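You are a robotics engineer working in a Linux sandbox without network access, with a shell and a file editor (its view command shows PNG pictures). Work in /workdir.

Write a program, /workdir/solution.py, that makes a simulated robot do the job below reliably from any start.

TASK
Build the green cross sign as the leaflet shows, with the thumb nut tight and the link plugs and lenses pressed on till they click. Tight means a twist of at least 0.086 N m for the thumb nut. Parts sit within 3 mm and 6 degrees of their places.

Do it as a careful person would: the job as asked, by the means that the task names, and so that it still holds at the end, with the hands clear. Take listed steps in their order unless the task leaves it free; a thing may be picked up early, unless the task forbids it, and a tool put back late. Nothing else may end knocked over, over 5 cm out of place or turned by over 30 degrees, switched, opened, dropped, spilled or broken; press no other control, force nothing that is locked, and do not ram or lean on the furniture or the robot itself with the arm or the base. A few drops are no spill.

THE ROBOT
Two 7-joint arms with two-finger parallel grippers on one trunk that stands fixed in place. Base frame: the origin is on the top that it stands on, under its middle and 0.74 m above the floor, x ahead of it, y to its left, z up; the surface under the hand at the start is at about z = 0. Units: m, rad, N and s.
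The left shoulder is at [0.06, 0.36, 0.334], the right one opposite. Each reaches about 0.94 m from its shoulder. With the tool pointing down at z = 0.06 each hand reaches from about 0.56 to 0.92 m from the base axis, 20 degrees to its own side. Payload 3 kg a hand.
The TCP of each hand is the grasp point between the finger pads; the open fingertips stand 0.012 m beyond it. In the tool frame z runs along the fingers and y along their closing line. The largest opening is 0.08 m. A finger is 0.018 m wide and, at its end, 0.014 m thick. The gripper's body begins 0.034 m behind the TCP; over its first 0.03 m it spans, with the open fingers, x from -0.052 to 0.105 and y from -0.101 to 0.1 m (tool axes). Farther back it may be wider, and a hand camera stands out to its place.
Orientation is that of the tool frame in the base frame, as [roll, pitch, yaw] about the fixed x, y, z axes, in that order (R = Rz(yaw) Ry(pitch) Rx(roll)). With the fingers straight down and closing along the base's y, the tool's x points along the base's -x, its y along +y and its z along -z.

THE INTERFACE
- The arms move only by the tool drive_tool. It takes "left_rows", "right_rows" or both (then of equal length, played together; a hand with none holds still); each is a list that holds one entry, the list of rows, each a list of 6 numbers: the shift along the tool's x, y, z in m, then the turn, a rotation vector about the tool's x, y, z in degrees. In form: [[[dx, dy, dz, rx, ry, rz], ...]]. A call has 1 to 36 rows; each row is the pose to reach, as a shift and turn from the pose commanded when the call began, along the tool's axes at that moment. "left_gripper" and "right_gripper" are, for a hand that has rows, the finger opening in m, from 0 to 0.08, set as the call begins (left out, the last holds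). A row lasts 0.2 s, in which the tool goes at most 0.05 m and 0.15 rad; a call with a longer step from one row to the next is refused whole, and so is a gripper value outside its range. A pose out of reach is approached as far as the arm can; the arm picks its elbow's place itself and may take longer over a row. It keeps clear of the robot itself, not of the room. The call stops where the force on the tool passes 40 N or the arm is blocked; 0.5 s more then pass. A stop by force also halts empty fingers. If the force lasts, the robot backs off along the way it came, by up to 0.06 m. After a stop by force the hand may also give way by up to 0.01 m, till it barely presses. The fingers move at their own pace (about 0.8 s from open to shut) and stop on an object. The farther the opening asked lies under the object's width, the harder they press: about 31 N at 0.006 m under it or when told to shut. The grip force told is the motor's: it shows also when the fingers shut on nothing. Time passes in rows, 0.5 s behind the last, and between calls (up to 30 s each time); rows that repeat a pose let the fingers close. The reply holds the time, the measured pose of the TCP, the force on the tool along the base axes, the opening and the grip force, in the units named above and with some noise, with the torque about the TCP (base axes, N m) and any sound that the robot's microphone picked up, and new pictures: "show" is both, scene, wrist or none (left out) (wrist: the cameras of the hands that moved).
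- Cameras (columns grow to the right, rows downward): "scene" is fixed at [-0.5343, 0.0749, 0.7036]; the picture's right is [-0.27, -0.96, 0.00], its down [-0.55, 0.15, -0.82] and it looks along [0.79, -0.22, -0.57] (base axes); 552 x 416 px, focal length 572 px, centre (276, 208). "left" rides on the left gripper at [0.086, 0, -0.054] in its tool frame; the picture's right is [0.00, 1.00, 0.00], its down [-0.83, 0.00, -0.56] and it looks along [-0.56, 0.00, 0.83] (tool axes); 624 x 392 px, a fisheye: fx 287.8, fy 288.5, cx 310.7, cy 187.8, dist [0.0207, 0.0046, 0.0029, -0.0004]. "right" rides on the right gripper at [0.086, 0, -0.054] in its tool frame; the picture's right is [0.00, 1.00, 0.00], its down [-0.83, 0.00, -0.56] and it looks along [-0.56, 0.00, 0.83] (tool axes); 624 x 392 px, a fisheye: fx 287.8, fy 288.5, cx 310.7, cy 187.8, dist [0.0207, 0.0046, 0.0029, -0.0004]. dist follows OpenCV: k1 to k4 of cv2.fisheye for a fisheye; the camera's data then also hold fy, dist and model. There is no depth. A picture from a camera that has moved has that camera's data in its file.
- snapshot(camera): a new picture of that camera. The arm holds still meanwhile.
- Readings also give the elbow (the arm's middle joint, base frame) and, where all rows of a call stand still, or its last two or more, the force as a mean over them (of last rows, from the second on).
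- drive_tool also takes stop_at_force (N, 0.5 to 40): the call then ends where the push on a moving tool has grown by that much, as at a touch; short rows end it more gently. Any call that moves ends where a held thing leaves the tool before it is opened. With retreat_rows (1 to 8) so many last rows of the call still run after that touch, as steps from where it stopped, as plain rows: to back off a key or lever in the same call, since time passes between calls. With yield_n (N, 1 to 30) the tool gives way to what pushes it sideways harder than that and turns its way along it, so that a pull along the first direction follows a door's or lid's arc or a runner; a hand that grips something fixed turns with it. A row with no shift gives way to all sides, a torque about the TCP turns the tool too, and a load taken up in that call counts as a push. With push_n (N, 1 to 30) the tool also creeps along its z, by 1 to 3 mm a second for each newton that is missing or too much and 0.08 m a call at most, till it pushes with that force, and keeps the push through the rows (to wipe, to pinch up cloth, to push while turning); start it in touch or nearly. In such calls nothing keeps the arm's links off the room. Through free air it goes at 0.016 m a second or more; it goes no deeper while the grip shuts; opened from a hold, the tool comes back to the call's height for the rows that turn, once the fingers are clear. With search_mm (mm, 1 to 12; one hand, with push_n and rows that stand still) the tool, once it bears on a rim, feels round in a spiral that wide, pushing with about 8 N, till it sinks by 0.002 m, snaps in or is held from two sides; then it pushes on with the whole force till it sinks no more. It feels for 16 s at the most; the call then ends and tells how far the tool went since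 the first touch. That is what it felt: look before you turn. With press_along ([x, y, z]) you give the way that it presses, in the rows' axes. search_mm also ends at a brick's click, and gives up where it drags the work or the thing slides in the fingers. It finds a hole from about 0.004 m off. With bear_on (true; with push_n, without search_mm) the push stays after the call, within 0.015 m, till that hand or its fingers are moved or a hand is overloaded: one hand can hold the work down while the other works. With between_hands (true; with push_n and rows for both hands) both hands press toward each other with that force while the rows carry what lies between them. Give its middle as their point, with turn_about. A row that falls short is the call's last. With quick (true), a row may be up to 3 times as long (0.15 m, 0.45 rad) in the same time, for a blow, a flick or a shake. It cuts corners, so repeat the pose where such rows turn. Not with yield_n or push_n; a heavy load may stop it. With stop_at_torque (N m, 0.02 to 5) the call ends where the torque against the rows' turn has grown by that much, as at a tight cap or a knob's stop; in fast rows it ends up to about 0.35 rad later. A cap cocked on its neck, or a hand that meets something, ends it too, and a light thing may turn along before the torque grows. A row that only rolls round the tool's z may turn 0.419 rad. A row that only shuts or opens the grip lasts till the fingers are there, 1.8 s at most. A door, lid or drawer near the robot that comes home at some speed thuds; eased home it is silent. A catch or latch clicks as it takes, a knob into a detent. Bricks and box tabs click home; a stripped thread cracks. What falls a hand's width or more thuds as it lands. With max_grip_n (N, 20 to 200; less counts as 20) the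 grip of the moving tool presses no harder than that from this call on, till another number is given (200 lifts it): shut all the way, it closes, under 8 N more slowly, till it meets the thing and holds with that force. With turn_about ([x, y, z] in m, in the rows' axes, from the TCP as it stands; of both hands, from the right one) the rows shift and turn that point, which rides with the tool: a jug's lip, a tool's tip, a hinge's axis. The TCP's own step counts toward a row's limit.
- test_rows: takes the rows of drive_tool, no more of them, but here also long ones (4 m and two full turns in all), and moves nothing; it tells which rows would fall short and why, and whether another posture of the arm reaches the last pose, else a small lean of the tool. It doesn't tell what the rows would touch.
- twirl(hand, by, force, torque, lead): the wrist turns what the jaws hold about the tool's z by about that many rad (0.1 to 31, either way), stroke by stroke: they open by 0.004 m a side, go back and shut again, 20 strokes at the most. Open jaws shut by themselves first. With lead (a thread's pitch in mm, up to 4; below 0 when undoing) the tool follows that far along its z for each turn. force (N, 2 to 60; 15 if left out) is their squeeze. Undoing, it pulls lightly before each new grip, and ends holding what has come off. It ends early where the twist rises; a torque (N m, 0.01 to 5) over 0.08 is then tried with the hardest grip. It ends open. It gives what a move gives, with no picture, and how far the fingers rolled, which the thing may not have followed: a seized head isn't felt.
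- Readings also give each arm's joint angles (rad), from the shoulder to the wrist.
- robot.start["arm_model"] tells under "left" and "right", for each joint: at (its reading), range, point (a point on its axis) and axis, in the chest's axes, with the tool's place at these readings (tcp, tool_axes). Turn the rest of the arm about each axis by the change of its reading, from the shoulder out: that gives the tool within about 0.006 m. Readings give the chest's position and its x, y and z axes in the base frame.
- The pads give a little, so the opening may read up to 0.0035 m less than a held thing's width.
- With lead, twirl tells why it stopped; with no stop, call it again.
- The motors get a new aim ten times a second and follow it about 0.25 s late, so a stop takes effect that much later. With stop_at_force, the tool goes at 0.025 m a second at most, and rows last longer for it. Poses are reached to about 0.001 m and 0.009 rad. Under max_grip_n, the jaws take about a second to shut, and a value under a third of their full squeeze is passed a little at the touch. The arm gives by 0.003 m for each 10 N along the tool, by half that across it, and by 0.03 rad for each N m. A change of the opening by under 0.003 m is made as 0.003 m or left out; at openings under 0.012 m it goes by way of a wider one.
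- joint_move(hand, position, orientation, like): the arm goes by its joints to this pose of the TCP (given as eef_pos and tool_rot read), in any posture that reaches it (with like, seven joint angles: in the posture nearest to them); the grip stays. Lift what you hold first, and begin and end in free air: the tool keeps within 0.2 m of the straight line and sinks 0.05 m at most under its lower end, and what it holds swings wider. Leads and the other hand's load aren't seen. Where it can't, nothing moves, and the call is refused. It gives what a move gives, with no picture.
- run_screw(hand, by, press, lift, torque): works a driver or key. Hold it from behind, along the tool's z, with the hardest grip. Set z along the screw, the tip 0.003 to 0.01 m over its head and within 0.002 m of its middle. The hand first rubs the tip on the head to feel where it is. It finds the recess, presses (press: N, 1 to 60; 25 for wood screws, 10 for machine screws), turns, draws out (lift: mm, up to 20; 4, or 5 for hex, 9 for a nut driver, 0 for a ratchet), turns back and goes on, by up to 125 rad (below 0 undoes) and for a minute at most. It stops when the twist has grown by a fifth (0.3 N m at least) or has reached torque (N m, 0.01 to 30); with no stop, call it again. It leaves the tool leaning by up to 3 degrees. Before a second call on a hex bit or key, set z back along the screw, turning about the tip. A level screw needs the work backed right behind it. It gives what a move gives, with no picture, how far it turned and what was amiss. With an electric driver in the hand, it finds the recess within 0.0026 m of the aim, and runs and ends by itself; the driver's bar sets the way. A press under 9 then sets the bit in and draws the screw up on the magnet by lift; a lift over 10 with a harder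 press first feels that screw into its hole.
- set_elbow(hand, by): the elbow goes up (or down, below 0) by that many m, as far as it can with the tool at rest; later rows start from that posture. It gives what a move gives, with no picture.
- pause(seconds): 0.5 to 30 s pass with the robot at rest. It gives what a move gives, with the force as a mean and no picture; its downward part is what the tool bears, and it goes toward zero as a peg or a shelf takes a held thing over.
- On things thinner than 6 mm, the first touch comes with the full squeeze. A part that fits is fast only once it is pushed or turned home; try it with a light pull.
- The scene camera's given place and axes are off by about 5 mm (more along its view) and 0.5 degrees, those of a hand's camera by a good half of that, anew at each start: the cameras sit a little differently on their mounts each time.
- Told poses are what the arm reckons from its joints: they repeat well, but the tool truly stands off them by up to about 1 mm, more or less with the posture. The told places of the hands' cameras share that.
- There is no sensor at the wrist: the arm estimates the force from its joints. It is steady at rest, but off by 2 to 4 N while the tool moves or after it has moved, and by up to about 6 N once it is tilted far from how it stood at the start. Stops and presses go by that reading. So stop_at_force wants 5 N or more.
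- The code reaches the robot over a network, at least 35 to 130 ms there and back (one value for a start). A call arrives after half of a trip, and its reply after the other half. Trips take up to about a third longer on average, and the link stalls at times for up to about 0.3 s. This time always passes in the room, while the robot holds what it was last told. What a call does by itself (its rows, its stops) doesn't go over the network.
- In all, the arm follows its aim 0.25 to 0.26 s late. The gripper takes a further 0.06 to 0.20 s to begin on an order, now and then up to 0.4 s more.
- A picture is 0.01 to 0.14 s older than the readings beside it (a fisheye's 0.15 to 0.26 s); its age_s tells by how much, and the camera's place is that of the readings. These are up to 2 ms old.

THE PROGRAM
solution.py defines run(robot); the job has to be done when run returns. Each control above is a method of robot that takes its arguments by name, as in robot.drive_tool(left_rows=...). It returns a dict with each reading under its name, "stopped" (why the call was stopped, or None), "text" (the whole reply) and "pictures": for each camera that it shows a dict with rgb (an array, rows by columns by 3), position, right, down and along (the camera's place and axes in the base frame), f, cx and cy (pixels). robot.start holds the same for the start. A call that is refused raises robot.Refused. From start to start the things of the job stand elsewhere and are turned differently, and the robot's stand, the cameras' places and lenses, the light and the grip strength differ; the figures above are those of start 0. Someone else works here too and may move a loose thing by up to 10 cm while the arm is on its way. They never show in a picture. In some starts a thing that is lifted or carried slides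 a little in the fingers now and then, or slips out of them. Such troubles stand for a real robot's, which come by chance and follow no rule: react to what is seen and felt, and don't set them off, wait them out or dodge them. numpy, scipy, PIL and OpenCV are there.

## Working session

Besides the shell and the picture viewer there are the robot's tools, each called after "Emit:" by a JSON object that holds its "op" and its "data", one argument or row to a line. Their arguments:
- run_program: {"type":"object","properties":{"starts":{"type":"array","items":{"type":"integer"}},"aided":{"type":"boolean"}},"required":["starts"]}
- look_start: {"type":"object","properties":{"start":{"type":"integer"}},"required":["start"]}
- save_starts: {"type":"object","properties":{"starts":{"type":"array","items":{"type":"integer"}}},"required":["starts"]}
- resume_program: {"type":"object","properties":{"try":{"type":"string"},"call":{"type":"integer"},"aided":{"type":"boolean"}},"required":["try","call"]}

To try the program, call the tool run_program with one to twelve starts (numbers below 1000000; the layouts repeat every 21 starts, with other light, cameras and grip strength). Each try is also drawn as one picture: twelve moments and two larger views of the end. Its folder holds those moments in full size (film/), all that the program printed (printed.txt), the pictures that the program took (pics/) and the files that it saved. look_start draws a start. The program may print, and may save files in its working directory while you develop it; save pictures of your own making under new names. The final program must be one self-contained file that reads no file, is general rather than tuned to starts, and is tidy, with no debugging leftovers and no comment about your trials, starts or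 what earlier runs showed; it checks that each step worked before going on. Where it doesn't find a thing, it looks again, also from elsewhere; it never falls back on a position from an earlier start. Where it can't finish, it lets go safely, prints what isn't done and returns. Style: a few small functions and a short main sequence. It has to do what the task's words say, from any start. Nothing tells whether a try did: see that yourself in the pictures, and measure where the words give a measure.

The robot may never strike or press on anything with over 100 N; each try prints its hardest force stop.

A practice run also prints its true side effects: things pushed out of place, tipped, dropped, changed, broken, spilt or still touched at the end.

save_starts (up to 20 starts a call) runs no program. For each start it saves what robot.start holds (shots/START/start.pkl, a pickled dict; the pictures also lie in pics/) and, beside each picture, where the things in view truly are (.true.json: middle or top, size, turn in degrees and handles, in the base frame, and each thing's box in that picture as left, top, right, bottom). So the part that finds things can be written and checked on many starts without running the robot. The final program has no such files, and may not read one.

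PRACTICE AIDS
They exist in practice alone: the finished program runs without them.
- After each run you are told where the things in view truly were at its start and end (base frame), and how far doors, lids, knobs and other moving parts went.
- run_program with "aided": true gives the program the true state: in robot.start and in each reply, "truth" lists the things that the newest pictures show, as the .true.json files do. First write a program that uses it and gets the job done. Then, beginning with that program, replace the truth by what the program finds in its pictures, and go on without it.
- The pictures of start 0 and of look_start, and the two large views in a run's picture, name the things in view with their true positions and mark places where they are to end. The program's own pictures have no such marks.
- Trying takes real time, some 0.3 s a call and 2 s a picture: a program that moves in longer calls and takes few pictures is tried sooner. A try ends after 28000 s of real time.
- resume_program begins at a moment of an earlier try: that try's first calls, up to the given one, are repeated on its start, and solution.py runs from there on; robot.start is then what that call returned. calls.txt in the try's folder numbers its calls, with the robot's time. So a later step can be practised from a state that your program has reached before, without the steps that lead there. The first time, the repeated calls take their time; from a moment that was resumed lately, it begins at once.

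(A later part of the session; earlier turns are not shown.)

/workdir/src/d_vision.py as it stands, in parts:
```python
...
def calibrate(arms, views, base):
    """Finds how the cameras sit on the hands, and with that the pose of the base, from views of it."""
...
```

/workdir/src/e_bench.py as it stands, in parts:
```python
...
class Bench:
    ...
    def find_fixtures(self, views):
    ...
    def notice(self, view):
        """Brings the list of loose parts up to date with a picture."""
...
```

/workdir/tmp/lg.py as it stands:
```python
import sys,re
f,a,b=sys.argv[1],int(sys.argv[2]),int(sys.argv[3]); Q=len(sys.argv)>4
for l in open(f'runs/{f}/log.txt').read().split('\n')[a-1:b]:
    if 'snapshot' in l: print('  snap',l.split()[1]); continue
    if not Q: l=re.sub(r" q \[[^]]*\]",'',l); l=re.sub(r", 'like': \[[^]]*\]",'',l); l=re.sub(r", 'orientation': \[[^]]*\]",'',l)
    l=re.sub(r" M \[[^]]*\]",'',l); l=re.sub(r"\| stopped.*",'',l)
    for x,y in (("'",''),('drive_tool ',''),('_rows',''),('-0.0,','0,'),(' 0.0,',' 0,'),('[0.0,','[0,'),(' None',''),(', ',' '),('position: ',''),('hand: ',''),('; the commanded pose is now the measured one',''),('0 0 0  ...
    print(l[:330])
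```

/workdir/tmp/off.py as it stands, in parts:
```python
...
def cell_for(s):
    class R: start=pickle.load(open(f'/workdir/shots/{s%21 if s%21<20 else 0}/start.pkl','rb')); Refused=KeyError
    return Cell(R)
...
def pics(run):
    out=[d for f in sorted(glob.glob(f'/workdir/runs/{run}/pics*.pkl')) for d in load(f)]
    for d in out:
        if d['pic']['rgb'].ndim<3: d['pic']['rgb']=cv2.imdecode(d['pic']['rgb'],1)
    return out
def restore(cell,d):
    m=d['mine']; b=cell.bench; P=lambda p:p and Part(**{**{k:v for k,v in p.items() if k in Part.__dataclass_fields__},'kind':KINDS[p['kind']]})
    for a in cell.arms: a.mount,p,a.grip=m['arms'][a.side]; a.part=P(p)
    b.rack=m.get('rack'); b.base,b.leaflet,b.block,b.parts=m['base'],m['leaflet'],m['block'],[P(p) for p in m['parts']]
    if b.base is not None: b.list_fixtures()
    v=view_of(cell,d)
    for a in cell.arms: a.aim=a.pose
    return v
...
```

Emit:
{"op": "run_program", "data": {
  "starts": [4,6,8,9,10,11,12,13,14,15,17,18],
  "aided": true
}}

```text
start 4: the program did not end by itself; ended at 56 s after 36 calls; force stops 0; side effects: none; picture: runs/018_start4/film.png
truly, at the start (base frame, m): driver block middle [0.13, -0.108, 0.006], turned -155.0 degrees; light module middle [0.171, -0.048, 0.006], turned -52.0 degrees; light module middle [0.209, -0.303, 0.006], turned -180.0 degrees; light module middle [0.124, -0.233, 0.006], turned 147.0 degrees; light module middle [0.305, 0.183, 0.006], turned 109.0 degrees; thumb nut middle [0.249, -0.056, 0.007], turned 121.0 degrees; square lens middle [0.397, -0.417, 0.021], turned 72.0 degrees; link plug middle [0.236, 0.041, 0.006], turned 110.0 degrees; long lens middle [0.484, -0.318, 0.021], turned 33.0 degrees; link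 plug middle [0.302, 0.054, 0.006], turned 18.0 degrees; long lens middle [0.529, -0.394, 0.021], turned 38.0 degrees; link plug middle [0.058, 0.101, 0.006], turned -71.0 degrees; long lens middle [0.561, -0.238, 0.021], turned 32.0 degrees; link plug middle [0.1, -0.056, 0.006], turned -112.0 degrees; long lens middle [0.748, -0.287, 0.021], turned 2.0 degrees; sign leaflet middle [0.539, 0.022, 0.133], turned -47.0 degrees
truly, at the end (base frame, m): driver block middle [0.13, -0.108, 0.006], turned -155.0 degrees; light module middle [0.171, -0.048, 0.006], turned -52.0 degrees; light module middle [0.209, -0.303, 0.006], turned -180.0 degrees; light module middle [0.124, -0.233, 0.006], turned 147.0 degrees; light module middle [0.305, 0.183, 0.006], turned 109.0 degrees; thumb nut middle [0.249, -0.056, 0.007], turned 121.0 degrees; square lens middle [0.397, -0.417, 0.021], turned 72.0 degrees; link plug middle [0.236, 0.041, 0.006], turned 110.0 degrees; long lens middle [0.484, -0.318, 0.021], turned 33.0 degrees; link plug middle [0.302, 0.054, 0.006], turned 18.0 degrees; long lens middle [0.529, -0.394, 0.021], turned 38.0 degrees; link plug middle [0.058, 0.101, 0.006], turned -71.0 degrees; long lens middle [0.561, -0.238, 0.021], turned 32.0 degrees; link plug middle [0.1, -0.056, 0.006], turned -112.0 degrees; long lens middle [0.748, -0.287, 0.021], turned 2.0 degrees; sign leaflet middle [0.539, 0.022, 0.133], turned -47.0 degrees

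start 6: the program ran to its end; ended at 247 s after 186 calls; force stops 1, the hardest at 186 N; side effects: none; picture: runs/018_start6/film.png
truly, at the start (base frame, m): driver block middle [0.045, 0.164, 0.006], turned 37.0 degrees; light module middle [0.176, -0.025, 0.006], turned -40.0 degrees; light module middle [0.159, -0.126, 0.006], turned -66.0 degrees; light module middle [0.258, 0.052, 0.006], turned -41.0 degrees; light module middle [0.242, 0.0, 0.006], turned 129.0 degrees; thumb nut middle [0.07, 0.029, 0.007], turned 141.0 degrees; square lens middle [0.348, -0.499, 0.021], turned 46.0 degrees; link plug middle [0.234, -0.278, 0.006], turned 146.0 degrees; long lens middle [0.494, -0.347, 0.021], turned 88.0 degrees; link plug middle [0.293, 0.089, 0.006], turned -60.0 degrees; long lens middle [0.289, -0.367, 0.021], turned -176.0 degrees; link plug middle [0.095, -0.201, 0.006], turned 94.0 degrees; long lens middle [0.556, -0.238, 0.021], turned 11.0 degrees; link plug middle [0.335, 0.14, 0.006], turned -117.0 degrees; long lens middle [0.765, -0.26, 0.021], turned -150.0 degrees; sign leaflet middle [0.571, 0.01, 0.133], turned -45.0 degrees
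truly, at the end (base frame, m): driver block middle [0.357, -0.172, 0.028], turned 45.0 degrees; light module middle [0.176, -0.025, 0.006], turned -40.0 degrees; light module middle [0.159, -0.126, 0.006], turned -66.0 degrees; light module middle [0.258, 0.052, 0.006], turned -41.0 degrees; light module middle [0.242, 0.0, 0.006], turned 129.0 degrees; thumb nut middle [0.049, 0.101, 0.007], turned 146.0 degrees; square lens middle [0.348, -0.499, 0.021], turned 46.0 degrees; link plug middle [0.234, -0.278, 0.006], turned 146.0 degrees; long lens middle [0.494, -0.347, 0.021], turned 88.0 degrees; link plug middle [0.293, 0.089, 0.006], turned -60.0 degrees; long lens middle [0.289, -0.367, 0.021], turned -176.0 degrees; link plug middle [0.095, -0.201, 0.006], turned 94.0 degrees; long lens middle [0.556, -0.238, 0.021], turned 11.0 degrees; link plug middle [0.335, 0.14, 0.006], turned -117.0 degrees; long lens middle [0.765, -0.26, 0.021], turned -150.0 degrees; sign leaflet middle [0.571, 0.01, 0.133], turned -45.0 degrees
Stopped because the right hand did not get to [0.02 0.05 0.11]. Not fitted: thumb nut (1), light module (4), link plug (4), square lens (1), long lens (4).

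start 8: the program ran to its end; ended at 209 s after 92 calls; force stops 0; side effects: none; picture: runs/018_start8/film.png
truly, at the start (base frame, m): driver block middle [0.084, -0.225, 0.006], turned -95.0 degrees; light module middle [0.173, -0.245, 0.006], turned 67.0 degrees; light module middle [0.208, 0.003, 0.006], turned -52.0 degrees; light module middle [0.275, 0.047, 0.006], turned 77.0 degrees; light module middle [0.268, 0.183, 0.006], turned 119.0 degrees; thumb nut middle [0.174, -0.031, 0.007], turned 157.0 degrees; square lens middle [0.282, -0.425, 0.021], turned 172.0 degrees; link plug middle [0.145, -0.152, 0.006], turned -159.0 degrees; long lens middle [0.495, -0.337, 0.021], turned 123.0 degrees; link plug middle [0.26, -0.055, 0.006], turned 26.0 degrees; long lens middle [0.378, -0.476, 0.021], turned -139.0 degrees; link plug middle [0.097, 0.125, 0.006], turned 94.0 degrees; long lens middle [0.57, -0.22, 0.021], turned 145.0 degrees; link plug middle [0.344, 0.027, 0.006], turned 57.0 degrees; long lens middle [0.615, -0.305, 0.021], turned 44.0 degrees; sign leaflet middle [0.561, 0.02, 0.133], turned -45.0 degrees
truly, at the end (base frame, m): driver block middle [0.285, -0.169, 0.021], turned -148.0 degrees; light module middle [0.173, -0.245, 0.006], turned 67.0 degrees; light module middle [0.208, 0.003, 0.006], turned -52.0 degrees; light module middle [0.275, 0.047, 0.006], turned 77.0 degrees; light module middle [0.268, 0.183, 0.006], turned 119.0 degrees; thumb nut middle [0.174, -0.031, 0.007], turned 157.0 degrees; square lens middle [0.282, -0.425, 0.021], turned 172.0 degrees; link plug middle [0.145, -0.152, 0.006], turned -159.0 degrees; long lens middle [0.495, -0.337, 0.021], turned 123.0 degrees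; link plug middle [0.26, -0.055, 0.006], turned 26.0 degrees; long lens middle [0.378, -0.476, 0.021], turned -139.0 degrees; link plug middle [0.097, 0.125, 0.006], turned 94.0 degrees; long lens middle [0.57, -0.22, 0.021], turned 145.0 degrees; link plug middle [0.344, 0.027, 0.006], turned 57.0 degrees; long lens middle [0.615, -0.305, 0.021], turned 44.0 degrees
Stopped because no driver block is within reach. Not fitted: driver block (1), thumb nut (1), light module (4), link plug (4), square lens (1), long lens (4).

start 9: the program did not end by itself; ended at 56 s after 36 calls; force stops 0; side effects: none; picture: runs/018_start9/film.png
truly, at the start (base frame, m): driver block middle [0.07, -0.069, 0.006], turned 160.0 degrees; light module middle [0.162, -0.276, 0.006], turned 106.0 degrees; light module middle [0.2, -0.021, 0.006], turned -40.0 degrees; light module middle [0.295, 0.11, 0.006], turned 27.0 degrees; light module middle [0.365, 0.226, 0.006], turned -60.0 degrees; thumb nut middle [0.261, -0.058, 0.007], turned -128.0 degrees; square lens middle [0.288, -0.423, 0.021], turned 44.0 degrees; link plug middle [0.117, -0.189, 0.006], turned 86.0 degrees; long lens middle [0.589, -0.27, 0.021], turned -59.0 degrees; link plug middle [0.317, 0.042, 0.006], turned -146.0 degrees; long lens middle [0.521, -0.393, 0.021], turned 56.0 degrees; link plug middle [0.073, 0.09, 0.006], turned 111.0 degrees; long lens middle [0.407, -0.507, 0.021], turned 109.0 degrees; link plug middle [0.142, 0.236, 0.006], turned 57.0 degrees; long lens middle [0.717, -0.246, 0.021], turned 44.0 degrees; sign leaflet middle [0.557, 0.013, 0.133], turned -45.0 degrees
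truly, at the end (base frame, m): driver block middle [0.07, -0.069, 0.006], turned 160.0 degrees; light module middle [0.162, -0.276, 0.006], turned 106.0 degrees; light module middle [0.2, -0.021, 0.006], turned -40.0 degrees; light module middle [0.295, 0.11, 0.006], turned 27.0 degrees; light module middle [0.365, 0.226, 0.006], turned -60.0 degrees; thumb nut middle [0.261, -0.058, 0.007], turned -128.0 degrees; square lens middle [0.288, -0.423, 0.021], turned 44.0 degrees; link plug middle [0.117, -0.189, 0.006], turned 86.0 degrees; long lens middle [0.589, -0.27, 0.021], turned -59.0 degrees; link plug middle [0.317, 0.042, 0.006], turned -146.0 degrees; long lens middle [0.521, -0.393, 0.021], turned 56.0 degrees; link plug middle [0.073, 0.09, 0.006], turned 111.0 degrees; long lens middle [0.407, -0.507, 0.021], turned 109.0 degrees; link plug middle [0.142, 0.236, 0.006], turned 57.0 degrees; long lens middle [0.717, -0.246, 0.021], turned 44.0 degrees; sign leaflet middle [0.557, 0.013, 0.133], turned -45.0 degrees

start 10: the program ran to its end; ended at 179 s after 84 calls; force stops 0; side effects: none; picture: runs/018_start10/film.png
truly, at the start (base frame, m): driver block middle [0.1, -0.116, 0.006], turned 52.0 degrees; light module middle [0.176, -0.026, 0.006], turned -54.0 degrees; light module middle [0.279, 0.052, 0.006], turned -73.0 degrees; light module middle [0.249, -0.015, 0.006], turned -45.0 degrees; light module middle [0.136, -0.164, 0.006], turned 49.0 degrees; thumb nut middle [0.145, -0.293, 0.007], turned -169.0 degrees; square lens middle [0.437, -0.337, 0.021], turned 41.0 degrees; link plug middle [0.224, 0.206, 0.006], turned -2.0 degrees; long lens middle [0.284, -0.383, 0.021], turned -53.0 degrees; link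 plug middle [0.404, 0.205, 0.006], turned -11.0 degrees; long lens middle [0.526, -0.378, 0.021], turned 30.0 degrees; link plug middle [0.164, -0.092, 0.006], turned 138.0 degrees; long lens middle [0.532, -0.252, 0.021], turned 47.0 degrees; link plug middle [0.157, 0.211, 0.006], turned 47.0 degrees; long lens middle [0.611, -0.298, 0.021], turned 57.0 degrees; sign leaflet middle [0.569, 0.002, 0.133], turned -43.0 degrees
truly, at the end (base frame, m): driver block middle [0.358, -0.172, 0.028], turned 45.0 degrees; light module middle [0.176, -0.026, 0.006], turned -54.0 degrees; light module middle [0.279, 0.052, 0.006], turned -73.0 degrees; light module middle [0.249, -0.015, 0.006], turned -45.0 degrees; light module middle [0.136, -0.164, 0.006], turned 49.0 degrees; thumb nut middle [0.145, -0.293, 0.007], turned -169.0 degrees; square lens middle [0.437, -0.337, 0.021], turned 41.0 degrees; link plug middle [0.224, 0.206, 0.006], turned -2.0 degrees; long lens middle [0.284, -0.383, 0.021], turned -53.0 degrees; link plug middle [0.404, 0.205, 0.006], turned -11.0 degrees; long lens middle [0.526, -0.378, 0.021], turned 30.0 degrees; link plug middle [0.164, -0.092, 0.006], turned 138.0 degrees; long lens middle [0.532, -0.252, 0.021], turned 47.0 degrees; link plug middle [0.157, 0.211, 0.006], turned 47.0 degrees; long lens middle [0.611, -0.298, 0.021], turned 57.0 degrees
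Stopped because no thumb nut is within reach. Not fitted: thumb nut (1), light module (4), link plug (4), square lens (1), long lens (4).

start 11: the program ran to its end; ended at 197 s after 87 calls; force stops 0; side effects: none; picture: runs/018_start11/film.png
truly, at the start (base frame, m): driver block middle [0.181, -0.118, 0.006], turned -141.0 degrees; light module middle [0.239, 0.206, 0.006], turned -55.0 degrees; light module middle [0.191, -0.265, 0.006], turned 68.0 degrees; light module middle [0.279, -0.014, 0.006], turned 28.0 degrees; light module middle [0.269, 0.055, 0.006], turned 51.0 degrees; thumb nut middle [0.145, -0.192, 0.007], turned 174.0 degrees; square lens middle [0.391, -0.491, 0.021], turned 148.0 degrees; link plug middle [0.287, 0.138, 0.006], turned 172.0 degrees; long lens middle [0.504, -0.298, 0.021], turned 58.0 degrees; link plug middle [0.425, -0.032, 0.006], turned -45.0 degrees; long lens middle [0.254, -0.344, 0.021], turned 24.0 degrees; link plug middle [0.183, -0.033, 0.006], turned 55.0 degrees; long lens middle [0.317, -0.438, 0.021], turned 42.0 degrees; link plug middle [0.099, 0.144, 0.006], turned -77.0 degrees; long lens middle [0.634, -0.256, 0.021], turned 44.0 degrees; sign leaflet middle [0.551, 0.021, 0.133], turned -45.0 degrees
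truly, at the end (base frame, m): driver block middle [0.37, -0.11, 0.026], turned 53.0 degrees; light module middle [0.239, 0.206, 0.006], turned -55.0 degrees; light module middle [0.191, -0.265, 0.006], turned 68.0 degrees; light module middle [0.279, -0.014, 0.006], turned 28.0 degrees; light module middle [0.269, 0.055, 0.006], turned 51.0 degrees; thumb nut middle [0.145, -0.192, 0.007], turned 174.0 degrees; square lens middle [0.391, -0.491, 0.021], turned 148.0 degrees; link plug middle [0.287, 0.138, 0.006], turned 172.0 degrees; long lens middle [0.504, -0.298, 0.021], turned 58.0 degrees; link plug middle [0.425, -0.032, 0.006], turned -45.0 degrees; long lens middle [0.254, -0.344, 0.021], turned 24.0 degrees; link plug middle [0.183, -0.033, 0.006], turned 55.0 degrees; long lens middle [0.317, -0.438, 0.021], turned 42.0 degrees; link plug middle [0.099, 0.144, 0.006], turned -77.0 degrees; long lens middle [0.634, -0.256, 0.021], turned 44.0 degrees
Stopped because no driver block is within reach. Not fitted: driver block (1), thumb nut (1), light module (4), link plug (4), square lens (1), long lens (4).

start 12: the program ran to its end; ended at 1031 s after 471 calls; force stops 0; side effects: sg link3 is still touched; picture: runs/018_start12/film.png
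truly, at the start (base frame, m): driver block middle [0.054, -0.092, 0.006], turned 137.0 degrees; light module middle [0.154, -0.078, 0.006], turned -65.0 degrees; light module middle [0.273, 0.216, 0.006], turned -136.0 degrees; light module middle [0.222, -0.016, 0.006], turned 146.0 degrees; light module middle [0.328, 0.062, 0.006], turned -50.0 degrees; thumb nut middle [0.388, 0.202, 0.007], turned 123.0 degrees; square lens middle [0.529, -0.346, 0.021], turned 96.0 degrees; link plug middle [0.158, 0.203, 0.006], turned 88.0 degrees; long lens middle [0.256, -0.347, 0.021], turned -61.0 degrees; link plug middle [0.063, 0.099, 0.006], turned -116.0 degrees; long lens middle [0.429, -0.399, 0.021], turned 118.0 degrees; link plug middle [0.089, 0.198, 0.006], turned 142.0 degrees; long lens middle [0.561, -0.216, 0.021], turned 36.0 degrees; link plug middle [0.272, 0.025, 0.006], turned -140.0 degrees; long lens middle [0.708, -0.256, 0.021], turned -105.0 degrees; sign leaflet middle [0.551, 0.021, 0.133], turned -45.0 degrees
truly, at the end (base frame, m): driver block middle [0.358, -0.173, 0.028], turned -45.0 degrees; light module middle [0.408, -0.123, 0.028], turned 45.0 degrees; light module middle [0.308, -0.222, 0.028], turned -135.0 degrees; light module middle [0.493, 0.37, 0.566], turned 0.0 degrees; light module middle [0.408, -0.222, 0.028], turned -46.0 degrees; thumb nut middle [0.358, -0.173, 0.041], turned -22.0 degrees; square lens middle [0.529, -0.346, 0.021], turned 96.0 degrees; link plug middle [0.378, -0.153, 0.036], turned 45.0 degrees; long lens middle [0.256, -0.347, 0.021], turned -61.0 degrees; link plug middle [0.063, 0.099, 0.006], turned -116.0 degrees; long lens middle [0.429, -0.399, 0.021], turned 118.0 degrees; link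 plug middle [0.089, 0.198, 0.006], turned 142.0 degrees; long lens middle [0.561, -0.216, 0.021], turned 36.0 degrees; link plug middle [0.45, 0.37, 0.568], turned 180.0 degrees; long lens middle [0.708, -0.256, 0.021], turned -105.0 degrees
Stopped because the link plug did not go into its seat. Not fitted: link plug (3), square lens (1), long lens (4).

start 13: the program ran to its end; ended at 1476 s after 730 calls; force stops 0; side effects: none; picture: runs/018_start13/film.png
truly, at the start (base frame, m): driver block middle [0.171, -0.106, 0.006], turned -41.0 degrees; light module middle [0.267, -0.002, 0.006], turned 134.0 degrees; light module middle [0.18, -0.307, 0.006], turned -126.0 degrees; light module middle [0.257, 0.189, 0.006], turned -65.0 degrees; light module middle [0.329, 0.159, 0.006], turned -127.0 degrees; thumb nut middle [0.188, 0.175, 0.007], turned 136.0 degrees; square lens middle [0.302, -0.499, 0.021], turned 72.0 degrees; link plug middle [0.181, -0.004, 0.006], turned -137.0 degrees; long lens middle [0.491, -0.293, 0.021], turned 131.0 degrees; link plug middle [0.327, 0.049, 0.006], turned -141.0 degrees; long lens middle [0.554, -0.376, 0.021], turned 34.0 degrees; link plug middle [0.239, -0.074, 0.006], turned -104.0 degrees; long lens middle [0.574, -0.236, 0.021], turned 62.0 degrees; link plug middle [0.133, -0.187, 0.006], turned 75.0 degrees; long lens middle [0.633, -0.298, 0.021], turned 46.0 degrees; sign leaflet middle [0.551, 0.021, 0.133], turned -45.0 degrees
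truly, at the end (base frame, m): square lens middle [0.358, -0.173, 0.038], turned -135.0 degrees; long lens middle [0.308, -0.123, 0.038], turned 135.0 degrees; long lens middle [0.308, -0.222, 0.038], turned -135.0 degrees; long lens middle [0.408, -0.123, 0.038], turned 45.0 degrees; long lens middle [0.408, -0.222, 0.038], turned -45.0 degrees

start 14: the program ran to its end; ended at 810 s after 399 calls; force stops 0; side effects: sg link1 is still touched; picture: runs/018_start14/film.png
truly, at the start (base frame, m): driver block middle [0.163, -0.122, 0.006], turned -51.0 degrees; light module middle [0.177, -0.048, 0.006], turned -58.0 degrees; light module middle [0.153, -0.244, 0.006], turned 100.0 degrees; light module middle [0.249, 0.174, 0.006], turned -77.0 degrees; light module middle [0.271, 0.081, 0.006], turned -122.0 degrees; thumb nut middle [0.273, -0.322, 0.007], turned -83.0 degrees; square lens middle [0.445, -0.376, 0.021], turned -53.0 degrees; link plug middle [0.043, -0.075, 0.006], turned -180.0 degrees; long lens middle [0.219, -0.399, 0.021], turned -164.0 degrees; link plug middle [0.305, -0.005, 0.006], turned 79.0 degrees; long lens middle [0.739, -0.268, 0.021], turned 140.0 degrees; link plug middle [0.069, 0.157, 0.006], turned 108.0 degrees; long lens middle [0.515, -0.269, 0.021], turned 36.0 degrees; link plug middle [0.225, 0.003, 0.006], turned 74.0 degrees; long lens middle [0.577, -0.346, 0.021], turned 46.0 degrees; sign leaflet middle [0.525, 0.046, 0.133], turned -46.0 degrees
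truly, at the end (base frame, m): driver block middle [0.358, -0.173, 0.028], turned 136.0 degrees; light module middle [0.408, -0.123, 0.028], turned 45.0 degrees; light module middle [0.408, 0.37, 0.563], turned -180.0 degrees; light module middle [0.308, -0.222, 0.028], turned -135.0 degrees; light module middle [0.408, -0.222, 0.028], turned -45.0 degrees; thumb nut middle [0.358, -0.173, 0.041], turned 140.0 degrees; square lens middle [0.445, -0.376, 0.021], turned -53.0 degrees; link plug middle [0.043, -0.075, 0.006], turned -180.0 degrees; long lens middle [0.219, -0.399, 0.021], turned -164.0 degrees; link plug middle [0.45, 0.37, 0.568], turned -180.0 degrees; long lens middle [0.739, -0.268, 0.021], turned 140.0 degrees; link plug middle [0.069, 0.157, 0.006], turned 108.0 degrees; long lens middle [0.515, -0.269, 0.021], turned 36.0 degrees; link plug middle [0.379, -0.153, 0.036], turned 45.0 degrees; long lens middle [0.577, -0.346, 0.021], turned 46.0 degrees
Stopped because the link plug did not go into its seat. Not fitted: link plug (3), square lens (1), long lens (4).

start 15: the program ran to its end; ended at 1314 s after 674 calls; force stops 0; side effects: none; picture: runs/018_start15/film.png
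truly, at the start (base frame, m): driver block middle [0.078, -0.202, 0.006], turned -98.0 degrees; light module middle [0.31, 0.071, 0.006], turned -24.0 degrees; light module middle [0.179, -0.28, 0.006], turned 36.0 degrees; light module middle [0.227, -0.013, 0.006], turned -56.0 degrees; light module middle [0.279, 0.168, 0.006], turned -50.0 degrees; thumb nut middle [0.236, 0.147, 0.007], turned -67.0 degrees; square lens middle [0.445, -0.457, 0.021], turned -120.0 degrees; link plug middle [0.148, -0.037, 0.006], turned -105.0 degrees; long lens middle [0.285, -0.338, 0.021], turned 141.0 degrees; link plug middle [0.359, 0.185, 0.006], turned -171.0 degrees; long lens middle [0.54, -0.362, 0.021], turned 36.0 degrees; link plug middle [0.208, -0.081, 0.006], turned 1.0 degrees; long lens middle [0.588, -0.243, 0.021], turned 38.0 degrees; link plug middle [0.207, 0.115, 0.014], turned -44.0 degrees; long lens middle [0.735, -0.224, 0.021], turned -47.0 degrees; sign leaflet middle [0.551, 0.021, 0.133], turned -45.0 degrees
truly, at the end (base frame, m): square lens middle [0.358, -0.173, 0.038], turned -45.0 degrees; long lens middle [0.408, -0.123, 0.038], turned 45.0 degrees; long lens middle [0.308, -0.123, 0.038], turned 135.0 degrees; long lens middle [0.408, -0.222, 0.038], turned -45.0 degrees; long lens middle [0.308, -0.222, 0.038], turned -135.0 degrees

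start 17: the program ran to its end; ended at 113 s after 44 calls; force stops 0; side effects: none; picture: runs/018_start17/film.png
truly, at the start (base frame, m): driver block middle [0.067, -0.182, 0.006], turned -2.0 degrees; light module middle [0.209, -0.074, 0.006], turned -57.0 degrees; light module middle [0.232, -0.024, 0.006], turned -43.0 degrees; light module middle [0.332, 0.042, 0.006], turned -17.0 degrees; light module middle [0.206, 0.229, 0.006], turned 23.0 degrees; thumb nut middle [0.042, -0.131, 0.007], turned -137.0 degrees; square lens middle [0.257, -0.34, 0.021], turned 120.0 degrees; link plug middle [0.215, -0.24, 0.006], turned -48.0 degrees; long lens middle [0.467, -0.321, 0.021], turned 43.0 degrees; link plug middle [0.142, -0.226, 0.006], turned -113.0 degrees; long lens middle [0.375, -0.417, 0.021], turned 55.0 degrees; link plug middle [0.252, 0.153, 0.006], turned 42.0 degrees; long lens middle [0.553, -0.228, 0.021], turned 41.0 degrees; link plug middle [0.105, 0.201, 0.006], turned -43.0 degrees; long lens middle [0.751, -0.202, 0.021], turned -123.0 degrees; sign leaflet middle [0.545, 0.04, 0.133], turned -45.0 degrees
truly, at the end (base frame, m): driver block middle [0.067, -0.182, 0.006], turned -2.0 degrees; light module middle [0.209, -0.074, 0.006], turned -57.0 degrees; light module middle [0.232, -0.024, 0.006], turned -43.0 degrees; light module middle [0.332, 0.042, 0.006], turned -17.0 degrees; light module middle [0.206, 0.229, 0.006], turned 23.0 degrees; thumb nut middle [0.042, -0.131, 0.007], turned -137.0 degrees; square lens middle [0.257, -0.34, 0.021], turned 120.0 degrees; link plug middle [0.215, -0.24, 0.006], turned -48.0 degrees; long lens middle [0.467, -0.321, 0.021], turned 43.0 degrees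; link plug middle [0.142, -0.226, 0.006], turned -113.0 degrees; long lens middle [0.375, -0.417, 0.021], turned 55.0 degrees; link plug middle [0.252, 0.153, 0.006], turned 42.0 degrees; long lens middle [0.553, -0.228, 0.021], turned 41.0 degrees; link plug middle [0.105, 0.201, 0.006], turned -43.0 degrees; long lens middle [0.751, -0.202, 0.021], turned -123.0 degrees
Stopped because the left arm finds no free way. Not fitted: driver block (1), thumb nut (1), light module (4), link plug (4), square lens (1), long lens (4).

start 18: the program ran to its end; ended at 770 s after 380 calls; force stops 0; side effects: sg link1 is still touched; picture: runs/018_start18/film.png
truly, at the start (base frame, m): driver block middle [0.189, -0.044, 0.006], turned 96.0 degrees; light module middle [0.068, -0.135, 0.006], turned -44.0 degrees; light module middle [0.387, -0.045, 0.006], turned -160.0 degrees; light module middle [0.52, 0.022, 0.006], turned -166.0 degrees; light module middle [0.47, -0.065, 0.006], turned -90.0 degrees; thumb nut middle [0.301, -0.131, 0.007], turned -84.0 degrees; square lens middle [0.335, -0.53, 0.021], turned -86.0 degrees; link plug middle [0.396, -0.117, 0.006], turned 67.0 degrees; long lens middle [0.24, -0.483, 0.021], turned -1.0 degrees; link plug middle [0.127, -0.238, 0.006], turned -23.0 degrees; long lens middle [0.136, -0.507, 0.021], turned 123.0 degrees; link plug middle [0.411, 0.117, 0.006], turned -8.0 degrees; long lens middle [0.431, -0.449, 0.021], turned 14.0 degrees; link plug middle [0.287, -0.037, 0.006], turned -79.0 degrees; long lens middle [0.427, -0.547, 0.021], turned 180.0 degrees; side panel middle [0.336, -0.626, 0.046], turned -180.0 degrees
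truly, at the end (base frame, m): driver block middle [0.331, -0.275, 0.028], turned -89.0 degrees; light module middle [0.331, -0.345, 0.028], turned -90.0 degrees; light module middle [0.401, -0.275, 0.028], turned 0.0 degrees; light module middle [0.331, -0.205, 0.028], turned 90.0 degrees; light module middle [0.261, -0.275, 0.028], turned 180.0 degrees; thumb nut middle [0.331, -0.275, 0.041], turned 158.0 degrees; square lens middle [0.335, -0.53, 0.021], turned -86.0 degrees; link plug middle [0.36, -0.274, 0.036], turned 0.0 degrees; long lens middle [0.24, -0.483, 0.021], turned -1.0 degrees; link plug middle [0.355, -0.626, 0.542], turned 50.0 degrees; long lens middle [0.136, -0.507, 0.021], turned 123.0 degrees; link plug middle [0.411, 0.117, 0.006], turned -8.0 degrees; long lens middle [0.431, -0.449, 0.021], turned 14.0 degrees; link plug middle [0.332, -0.247, 0.036], turned -90.0 degrees; long lens middle [0.427, -0.547, 0.021], turned 180.0 degrees
Stopped because the right arm finds no free way. Not fitted: link plug (2), square lens (1), long lens (4).
```

```bash
cd /workdir && python3 tmp/sm.py 018 2>&1 | cut -c1-900; tail -5 runs/018_start4/printed.txt
```

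```text
== start10: 52:grip dri [0.4 0.2 3.8 0 0.5 0] [0.65 66.6 0.83] 
  71!!no nut is within reach 
  76!!no nut is within reach 
  80!!no nut is within reach 
  84!!no nut is within reach 
  88!!no nut is within reach 
  92!!no nut is within reach 
  96!!no nut is within reach | refs 1 snaps 0
== start11: 52:grip dri [-1.3 0.1 2.8 0 14.2 0] [0.3 -0.1 0.87] 57:grip dri [-1.0 0.1 0 0 3.8 0] [0.27 -5.2 0.89] 
  62!!something lies where dri was to be put down 67:grip dri [-0.5 -0.1 -1.3 0 -0.1 0] [0.28 -2.9 0.89] 
  72!!something lies where dri was to be put down 77:grip dri [0.3 -0.1 0.6 0 -0.7 0] [0.3 -0.2 0.88] 
  82!!something lies where dri was to be put down 87:grip dri [0.4 -0.3 0.7 0 -2.2 0] [0.29 -0.6 0.87] 
  92!!something lies where dri was to be put down 93<the held thing left the tool> 
  94!!a dri slipped out of fingers 
  95!!no dri is within reach 
  99!!no dri is within reach | refs 0 snaps 0
== start12: 51:grip dri [-0.1 -0.5 0.4 0 -0.3 0] [0.27 -4.5 0.9] 
  123!!nut differs 
  133!!fingers met something on their way to nut 
  212!!fingers met something on their way to mod 
  258!!fingers met something on their way to mod 276:grip mod [-1.3 -0.5 2.8 -0.1 8.2 0] [0.18 -40.4 0.92] 283:grip mod [1.2 -0.6 -2.4 0 -8.3 0] [0.52 80.7 0.91] 432:plug short5 482:plug short4 
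  489!!plug did not click 496:plug short24 
  502!!plug did not go into its seat 509:plug short13 511:plug searched [0.4 4.0 -12.8 -0.2 0.2 0.8] 
  515!!plug did not go into its seat 522:plug short25 524:plug searched [-0.9 -2.9 -25.1 0.1 -0.3 -1.1] 
  528!!plug did not go into its seat 535:plug short13 537:plug searched [-0.6 2.7 -12.6 -0.1 -0.1 1.2] 
  541!!plug did not go into its seat 548:plug short25 550:plug searched [3.8 -1.7 -24.6 -0.2 0 2.0] 
  554!!plug did not go into its seat 561:plug short25 
  567!!plug did not go into its seat | refs 6 snaps 1
== start13: 
  73!!nut differs 124:grip mod [-1.0 -0.2 -0.8 0 1.7 0] [0.25 -8.8 0.78] 128:grip mod [1.0 -0.2 2.8 0 -0.2 0] [0.17 -23.3 0.85] 196:mod seated [0.2 -0.2 0.2 0 0.1 -0.1] [0.49 51.6 1.0] 213:grip mod [-2.0 0.2 3.3 0 11.6 0] [0.27 -6.5 0.93] 
  262!!mod differs 286:mod short8 374:plug short7 384:plug seated [-2.0 1.6 -0.1 0 0 0.3] [0.97 23.8 0.74] 466:plug short6 476:plug seated [-2.1 -0.5 -0.1 0 0 -0.1] [0.79 23.9 1.0] 526:plug short7 536:plug seated [-2.1 0.6 -0.1 0 0 -0.5] [0.94 22.8 0.74] 553:grip plug [-0.4 0 -0.1 0 1.3 0] [0.16 -7.8 0.79] 558:grip plug [0.1 0 0.1 0 -0.2 0] [0.16 -7.8 0.79] 723:grip lon [-6.0 0.2 -0.8 0 -0.3 0] [0.63 52.9 0.91] 727:grip lon [2.3 0 -0.9 0 -6.4 0] [0.43 22.1 0.92] 730:lon short14 732:lon searched [3.3 0.5 -3.2 0.3 -2.0 -0.6] 734:lon home [2.5 -0.4 1.8 0.1 2.1 0.3] 757:grip lon [-0.1 0 0.5 0 0.6 0] [0.19 -18.7 0.81] 762:grip lon [-2.6 0 -2.1 0 4.4 0] [0.06 -42.1 0.78] 
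  773!!lon differs 788:grip lon [3.7 0.1 -2.3 0 -2.3 0] [0.66 63.8 0.94] 792:grip lon [8.5 0.2 0.2 8.1 0.1 -179.8] [0.65 81.7 0.94] 795:lon short4 | refs 17 snaps 9
== start14: 188:grip mod [1.5 -0.3 3.1 0 -2.0 0] [0.26 -7.3 0.88] 
  234!!left hand did not get to [0.17 0.21 0.1 ] 309:plug short6 
  324!!plug differs 
  336!!fingers met something on their way to plug 
  350!!fingers met something on their way to plug 
  366!!fingers met something on their way to plug 441:plug short6 
  448!!plug did not click 455:plug short25 457:plug searched [2.8 0.4 -24.5 0 0.4 -0.1] 
  461!!plug did not go into its seat 468:plug short12 470:plug searched [0.2 -3.8 -11.5 0.3 0.2 1.1] 
  474!!plug did not go into its seat | refs 7 snaps 1
== start15: 176:grip mod [-0.4 0 -0.7 0 0.4 0] [0.18 -19.1 0.51] 181:grip mod [0.6 0.1 0.6 0 -1.3 0] [0.34 7.2 0.54] 
  192!!mod differs 359:plug short6 381<the held thing left the tool> 
  382!!left hand did not get to [ 0.16 -0.04  0.07] 
  384!!a plug slipped out of fingers 478:plug short5 482:plug home [2.2 0.5 -2.6 0 0 0] 556:plug short3 
  583!!right arm finds no free way 618:grip lon [-1.4 0.5 2.1 0 5.4 0] [0.57 41.7 0.87] 799:lon seated [0.7 0.1 -0.1 0 0 0.1] [0.43 16.3 1.0] | refs 8 snaps 9
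== start17: 
  38!!left arm finds no free way 
  40!!left arm finds no free way 
  42!!left arm finds no free way 
  44!!left arm finds no free way 
  46!!left arm finds no free way 
  48!!left arm finds no free way 
  50!!left arm finds no free way | refs 0 snaps 0
== start18: 87:nut home [-0.2 4.4 -1.0 0.1 0.3 30.5] 
  215!!mod differs 341:plug short6 394:plug short6 448:grip plug [-0.3 0.1 0.2 0 0.7 0] [0.39 7.2 0.72] 
  449!!right arm finds no free way 
  450!!right arm finds no free way 
  451!!right arm finds no free way 
  452!!right arm finds no free way 
  453!!right arm finds no free way 
  454!!right arm finds no free way 
  455!!right arm finds no free way | refs 3 snaps 2
== start4: | refs 0 snaps 0
== start6: 
  50!!right hand did not get to [0.08 0.08 0.22] 
  57!!right hand did not get to [0.08 0.09 0.23] 
  65!!right hand did not get to [0.08 0.1  0.22] 
  109!!fingers met something on their way to nut 
  110!!no nut is within reach 
  148!!right hand did not get to [0.04 0.07 0.03] 
  160!!right hand did not get to [0.04 0.06 0.04] 
  170!!right hand did not get to [-0.    0.06  0.04] 
  191!!right hand did not get to [0.02 0.03 0.06] 
  202!!right hand did not get to [0.02 0.05 0.11] 203<the force on the tool passed its limit at 186 N (the reading> | refs 61 snaps 0
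== start8: 56:grip dri [-0.1 -0.2 0.3 0 -0.6 0] [0.2 -11.3 0.84] 78<the held thing left the tool> 
  79!!a dri slipped out of fingers 
  83!!no dri is within reach 
  87!!no dri is within reach 
  91!!no dri is within reach 
  95!!no dri is within reach 
  99!!no dri is within reach 
  103!!no dri is within reach | refs 0 snaps 0
== start9: | refs 0 snaps 0
```

```bash
cd /workdir && ls runs/018_start4; cat runs/018_start4/printed.txt | tail; tail -3 runs/018_start4/log.txt | cut -c1-300; tail -3 runs/018_start4/calls.txt | cut -c1-300; tail -3 runs/018_start9/calls.txt | cut -c1-300; free -g; nproc
```

```text
calls.txt
film
film.png
log.txt
pics
pics00.pkl
printed.txt
solution.py
# 34 55.2 joint_move {'hand': 'left', 'position': [0.38, -0.166, 0.15], 'orientation': [-3.142, 0.0, -2.793], 'like': [1.165, 0.44, -0.148, 1.968, 0.093, 0.74, 1.312]} -> [0.3801, -0.1656, 0.1498] F [-0.1, -1.3, -0.7] M [0.25, -0.06, 0.1] w 0.0801 0.1 q [1.176, 0.442, -0.159, 1.967, 0.098, 0.74, 1.3
# 35 55.9 drive_tool {'left_rows': [-0.0, 0.0, 0.0, 0.0, -0.0, 0.0, 1]} -> [0.3801, -0.1655, 0.1497] F [-0.3, -1.2, -0.7] M [0.24, -0.07, 0.09] w 0.0801 0.0 q [1.176, 0.442, -0.159, 1.967, 0.098, 0.74, 1.306] None 
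# 36 snapshot {'camera': 'left'} 
34 55.2 s joint_move
35 55.9 s drive_tool
36 56.0 s snapshot
34 54.7 s joint_move
35 55.4 s drive_tool
36 55.5 s snapshot
               total        used        free      shared  buff/cache   available
Mem:               3           0           3           0           0           3
Swap:              0           0           0
2
```

```bash
cd /workdir && cat > tmp/t.py <<'E'
from off import *
import resource
for run in ('018_start4','018_start9','018_start8'):
    D=pics(run); c=cell_for(int(run.split('start')[1])); D=[d for d in D if 'survey' in d['tag']]
    V=[restore(c,d) for d in D]; b=c.bench; t=time.process_time()
    b.base=calibrate(c.arms,V,b.base); print(run,len(V),'cal',time.process_time()-t)
    b.find_fixtures(V); print('fix',time.process_time()-t)
    for v in V: b.notice(v); print(round(time.process_time()-t,1),end=' ',flush=True)
    print(resource.getrusage(resource.RUSAGE_SELF).ru_maxrss/1e3)
E
OMP_NUM_THREADS=1 timeout 500 python3 tmp/t.py; sed -n 36,38p runs/018_start8/calls.txt; sed -n 36,38p runs/018_start13/calls.txt; ls -la --time-style=full-iso runs/018_*/log.txt runs/018_*/film.png | awk '{print $7,$9}'
```

```text
018_start4 10 cal 0.26142530100000005
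fix 4.239867614
6.6 9.1 11.7 14.1 16.4 19.2 20.7 22.3 24.0 25.9 690.04
018_start9 10 cal 0.24466859200000002
fix 4.1128573899999985
6.5 8.7 11.1 13.5 15.9 18.7 20.4 22.1 24.1 26.0 777.56
018_start8 10 cal 0.25957345900000206
fix 4.115607855
6.4 8.7 10.9 13.3 15.7 18.3 19.8 21.5 23.2 25.0 833.244
36 59.4 s snapshot
37 90.4 s drive_tool
38 92.5 s joint_move
36 56.0 s snapshot
37 87.3 s drive_tool
38 90.2 s joint_move
00:00:00.000000000 runs/018_start10/film.png
21:59:07.737186307 runs/018_start10/log.txt
00:00:00.000000000 runs/018_start11/film.png
21:58:53.174386861 runs/018_start11/log.txt
00:00:00.000000000 runs/018_start12/film.png
22:13:50.398429754 runs/018_start12/log.txt
00:00:00.000000000 runs/018_start13/film.png
22:21:14.387050416 runs/018_start13/log.txt
00:00:00.000000000 runs/018_start14/film.png
22:09:53.144789707 runs/018_start14/log.txt
00:00:00.000000000 runs/018_start15/film.png
22:18:10.319762105 runs/018_start15/log.txt
00:00:00.000000000 runs/018_start17/film.png
21:57:45.722383637 runs/018_start17/log.txt
00:00:00.000000000 runs/018_start18/film.png
22:12:11.585803880 runs/018_start18/log.txt
00:00:00.000000000 runs/018_start4/film.png
21:54:16.970373657 runs/018_start4/log.txt
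00:00:00.000000000 runs/018_start6/film.png
22:00:01.439653729 runs/018_start6/log.txt
00:00:00.000000000 runs/018_start8/film.png
21:59:57.315093193 runs/018_start8/log.txt
00:00:00.000000000 runs/018_start9/film.png
21:53:50.318372383 runs/018_start9/log.txt
```

```bash
cd /workdir && python3 tmp/lg.py 018_start6 37 68 q | cut -c1-420
```

```text
# 37 90.6 joint_move {left [0.45 0.37 0.58] orientation: [3.142 0 3.142] like: [-0.089 -0.464 0.044 1.899 0.02 1.706 -0.046]} -> [0.4498 0.3698 0.5801] F [0.2 1.7 -1.9] w 0.0799 0.1 q [-0.077 -0.464 0.035 1.899 0.019 1.705 -0.044] 
# 38 91.8 {right: [still 1] right_gripper: 0.054} -> [0.3602 -0.6299 0.5497] F [-0.7 1.4 -0.8] w 0.0541 0.1 q [-0.812 -0.45 0.058 1.969 0.028 1.625 -0.058] 
# 39 joint_move {right [0.076 0.08 0.224] orientation: [-2.854 -0.004 -2.581] like: [1.745 -0.033 -0.16 2.371 -0.171 1.059 1.128]} REFUSED it found no way there; nothing moved
# 40 104.5 joint_move {right [0.481 -0.189 0.387] orientation: [-3.028 -0.083 3.041] like: [0.467 -0.241 -0.051 2.17 -0.072 1.342 0.535]} -> [0.4806 -0.1878 0.3871] F [-0.1 -0.2 -0.4] w 0.0541 0.1 q [0.443 -0.239 -0.028 2.168 -0.07 1.344 0.539] 
# 41 joint_move {right [0.076 0.08 0.224] orientation: [-2.854 -0.004 -2.581] like: [1.745 -0.033 -0.16 2.371 -0.171 1.059 1.128]} REFUSED it found no way there; nothing moved
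# 42 106.6 joint_move {right [0.321 0.013 0.304] orientation: [-2.936 -0.065 -2.925] like: [1.094 -0.136 -0.094 2.27 -0.121 1.202 0.834]} -> [0.3211 0.0131 0.3037] F [1.1 0.3 0.6] w 0.0541 0.1 q [1.101 -0.134 -0.099 2.267 -0.124 1.204 0.838] 
# 43 joint_move {right [0.076 0.08 0.224] orientation: [-2.854 -0.004 -2.581] like: [1.745 -0.033 -0.16 2.371 -0.171 1.059 1.128]} REFUSED it found no way there; nothing moved
# 44 108.0 joint_move {right [0.203 0.067 0.263] orientation: [-2.891 -0.039 -2.756] like: [1.423 -0.083 -0.129 2.319 -0.148 1.132 0.983]} -> [0.2029 0.0668 0.2628] F [0.6 1.5 -0.9] w 0.0541 0.1 q [1.395 -0.082 -0.101 2.318 -0.145 1.131 0.979] 
# 45 joint_move {right [0.076 0.08 0.224] orientation: [-2.854 -0.004 -2.581] like: [1.745 -0.033 -0.16 2.371 -0.171 1.059 1.128]} REFUSED it found no way there; nothing moved
# 46 109.0 joint_move {right [0.14 0.079 0.243] orientation: [-2.872 -0.023 -2.668] like: [1.57 -0.057 -0.13 2.345 -0.158 1.095 1.054]} -> [0.1395 0.0789 0.2433] F [-1.6 -0.3 -0.2] w 0.0541 0.1 q [1.45 -0.056 -0.01 2.344 -0.155 1.094 1.047] 
# 47 joint_move {right [0.076 0.08 0.224] orientation: [-2.854 -0.004 -2.581] like: [1.745 -0.033 -0.16 2.371 -0.171 1.059 1.128]} REFUSED it found no way there; nothing moved
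# 48 110.5 {right: [0.0553 0.0347 0.0119 1.1283 -2.3987 -4.4986 4]} -> [0.0875 0.0796 0.227] F [0.7 0.6 0.1] w 0.0541 0.1 q [1.496 -0.04 0.063 2.372 -0.161 1.059 1.108] right hand out of reach approached as far as the arm can: row 4 (row 4: the arm would meet the robots body; short by 0.011 m and 0.017 rad)
# 49 111.2 {right: [0.0091 0.0068 0.0012 0.3604 -0.4031 -0.8484 1]} -> [0.0877 0.0797 0.227] F [0.7 0.7 0.1] w 0.0541 0.1 q [1.496 -0.04 0.063 2.372 -0.159 1.059 1.107] right hand out of reach approached as far as the arm can: row 1 (row 1: the arm would meet the robots body; short by 0.011 m and 0.017 rad)
>> SETBACK the right hand did not get to [0.08 0.08 0.22]
# 50 112.8 {right: [still 1] right_gripper: 0.054} -> [0.0877 0.0797 0.227] F [0.8 0.7 0.1] w 0.0541 0.0 q [1.496 -0.04 0.063 2.372 -0.159 1.059 1.107] 
# 51 joint_move {right [0.032 0.133 0.228] orientation: [-2.906 0.012 -1.374] like: [1.674 -0.021 0.006 2.399 -0.342 0.76 0.163]} REFUSED it found no way there; nothing moved
# 52 joint_move {right [0.064 0.108 0.226] orientation: [-2.917 -0.005 -1.991] like: [1.585 -0.03 0.034 2.385 -0.25 0.91 0.635]} REFUSED it found no way there; nothing moved
# 53 joint_move {right [0.077 0.094 0.226] orientation: [-2.896 -0.012 -2.295] like: [1.541 -0.035 0.049 2.379 -0.205 0.984 0.871]} REFUSED it found no way there; nothing moved
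# 54 116.5 {right: [0.0016 0.0177 -0.0041 -1.8897 -4.225 -16.7608 3]} -> [0.0837 0.0846 0.2273] F [0 -1.3 -0.3] w 0.0541 0.1 q [2.644 -0.079 -1.068 2.368 -0.253 1.052 1.089] right hand out of reach approached as far as the arm can: row 2 (row 2: the arm would meet the robots body; short by 0.006 m and 0.105 rad)
# 55 117.3 {right: [-0.0005 0.0117 -0.002 -1.3095 -2.7912 -11.0338 2]} -> [0.0838 0.0846 0.2273] F [-0.1 -1.5 -0.3] w 0.0541 0.2 q [2.644 -0.079 -1.068 2.368 -0.253 1.052 1.091] right hand out of reach approached as far as the arm can: row 1 (row 1: the arm would meet the robots body; short by 0.006 m and 0.105 rad)
>> SETBACK the right hand did not get to [0.08 0.09 0.23]
# 56 118.9 {right: [still 1] right_gripper: 0.054} -> [0.0837 0.0846 0.2273] F [-0.1 -1.3 -0.3] w 0.0541 0.1 q [2.644 -0.079 -1.068 2.368 -0.253 1.052 1.091] 
# 57 joint_move {right [0.051 0.158 0.071] orientation: [-3.142 0 -0.909] like: [1.461 0.397 0.115 2.326 -0.109 0.423 -0.566]} REFUSED it found no way there; nothing moved
# 58 joint_move {right [0.08 0.137 0.169] orientation: [-2.94 -0.051 -1.692] like: [2.052 0.159 -0.476 2.347 -0.181 0.738 0.262]} REFUSED it found no way there; nothing moved
# 59 joint_move {right [0.084 0.115 0.21] orientation: [-2.908 -0.01 -2.097] like: [2.348 0.04 -0.772 2.358 -0.217 0.895 0.677]} REFUSED it found no way there; nothing moved
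# 60 joint_move {right [0.084 0.101 0.222] orientation: [-2.896 -0.005 -2.298] like: [2.496 -0.02 -0.92 2.363 -0.235 0.973 0.884]} REFUSED it found no way there; nothing moved
# 61 120.2 {right: [-0.0104 0.014 0.0014 -1.3611 -3.2424 -10.8659 2]} -> [0.0837 0.0846 0.2273] F [-0.1 -1.4 -0.3] w 0.0541 0.0 q [2.644 -0.079 -1.068 2.368 -0.253 1.052 1.091] right hand out of reach approached as far as the arm can: row 1 (row 1: the arm would meet the robots body; short by 0.009 m and 0.105 rad)
# 62 120.9 {right: [-0.0105 0.0139 0.0014 -1.3611 -3.2424 -10.8659 2]} -> [0.0838 0.0846 0.2273] F [-0.1 -1.5 -0.2] w 0.0541 0.0 q [2.644 -0.079 -1.068 2.368 -0.253 1.052 1.091] right hand out of reach approached as far as the arm can: row 1 (row 1: the arm would meet the robots body; short by 0.009 m and 0.105 rad)
>> SETBACK the right hand did not get to [0.08 0.1  0.22]
# 63 122.6 {right: [still 1] right_gripper: 0.054} -> [0.0838 0.0846 0.2273] F [-0.2 -1.4 -0.3] w 0.0541 0.0 q [2.644 -0.079 -1.068 2.368 -0.253 1.052 1.091] 
# 64 127.9 joint_move {right [0.116 0.106 0.131] orientation: [2.827 -0.101 0.648] like: [1.514 0.205 0.007 2.363 -0.392 0.797 -1.945]} -> [0.1168 0.1062 0.1317] F [-2.4 0.5 0.3] w 0.0541 0.0 q [1.508 0.204 0.012 2.363 -0.396 0.796 -1.943] 
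# 65 130.6 joint_move {right [0.051 0.158 0.071] orientation: [3.142 0 2.232] like: [0.967 0.478 0.566 2.301 -0.549 0.492 -3.399]} -> [0.0514 0.1579 0.0706] F [0.6 -1.2 -0.8] w 0.0541 0.1 q [0.932 0.489 0.599 2.295 -0.585 0.503 -3.375] 
```

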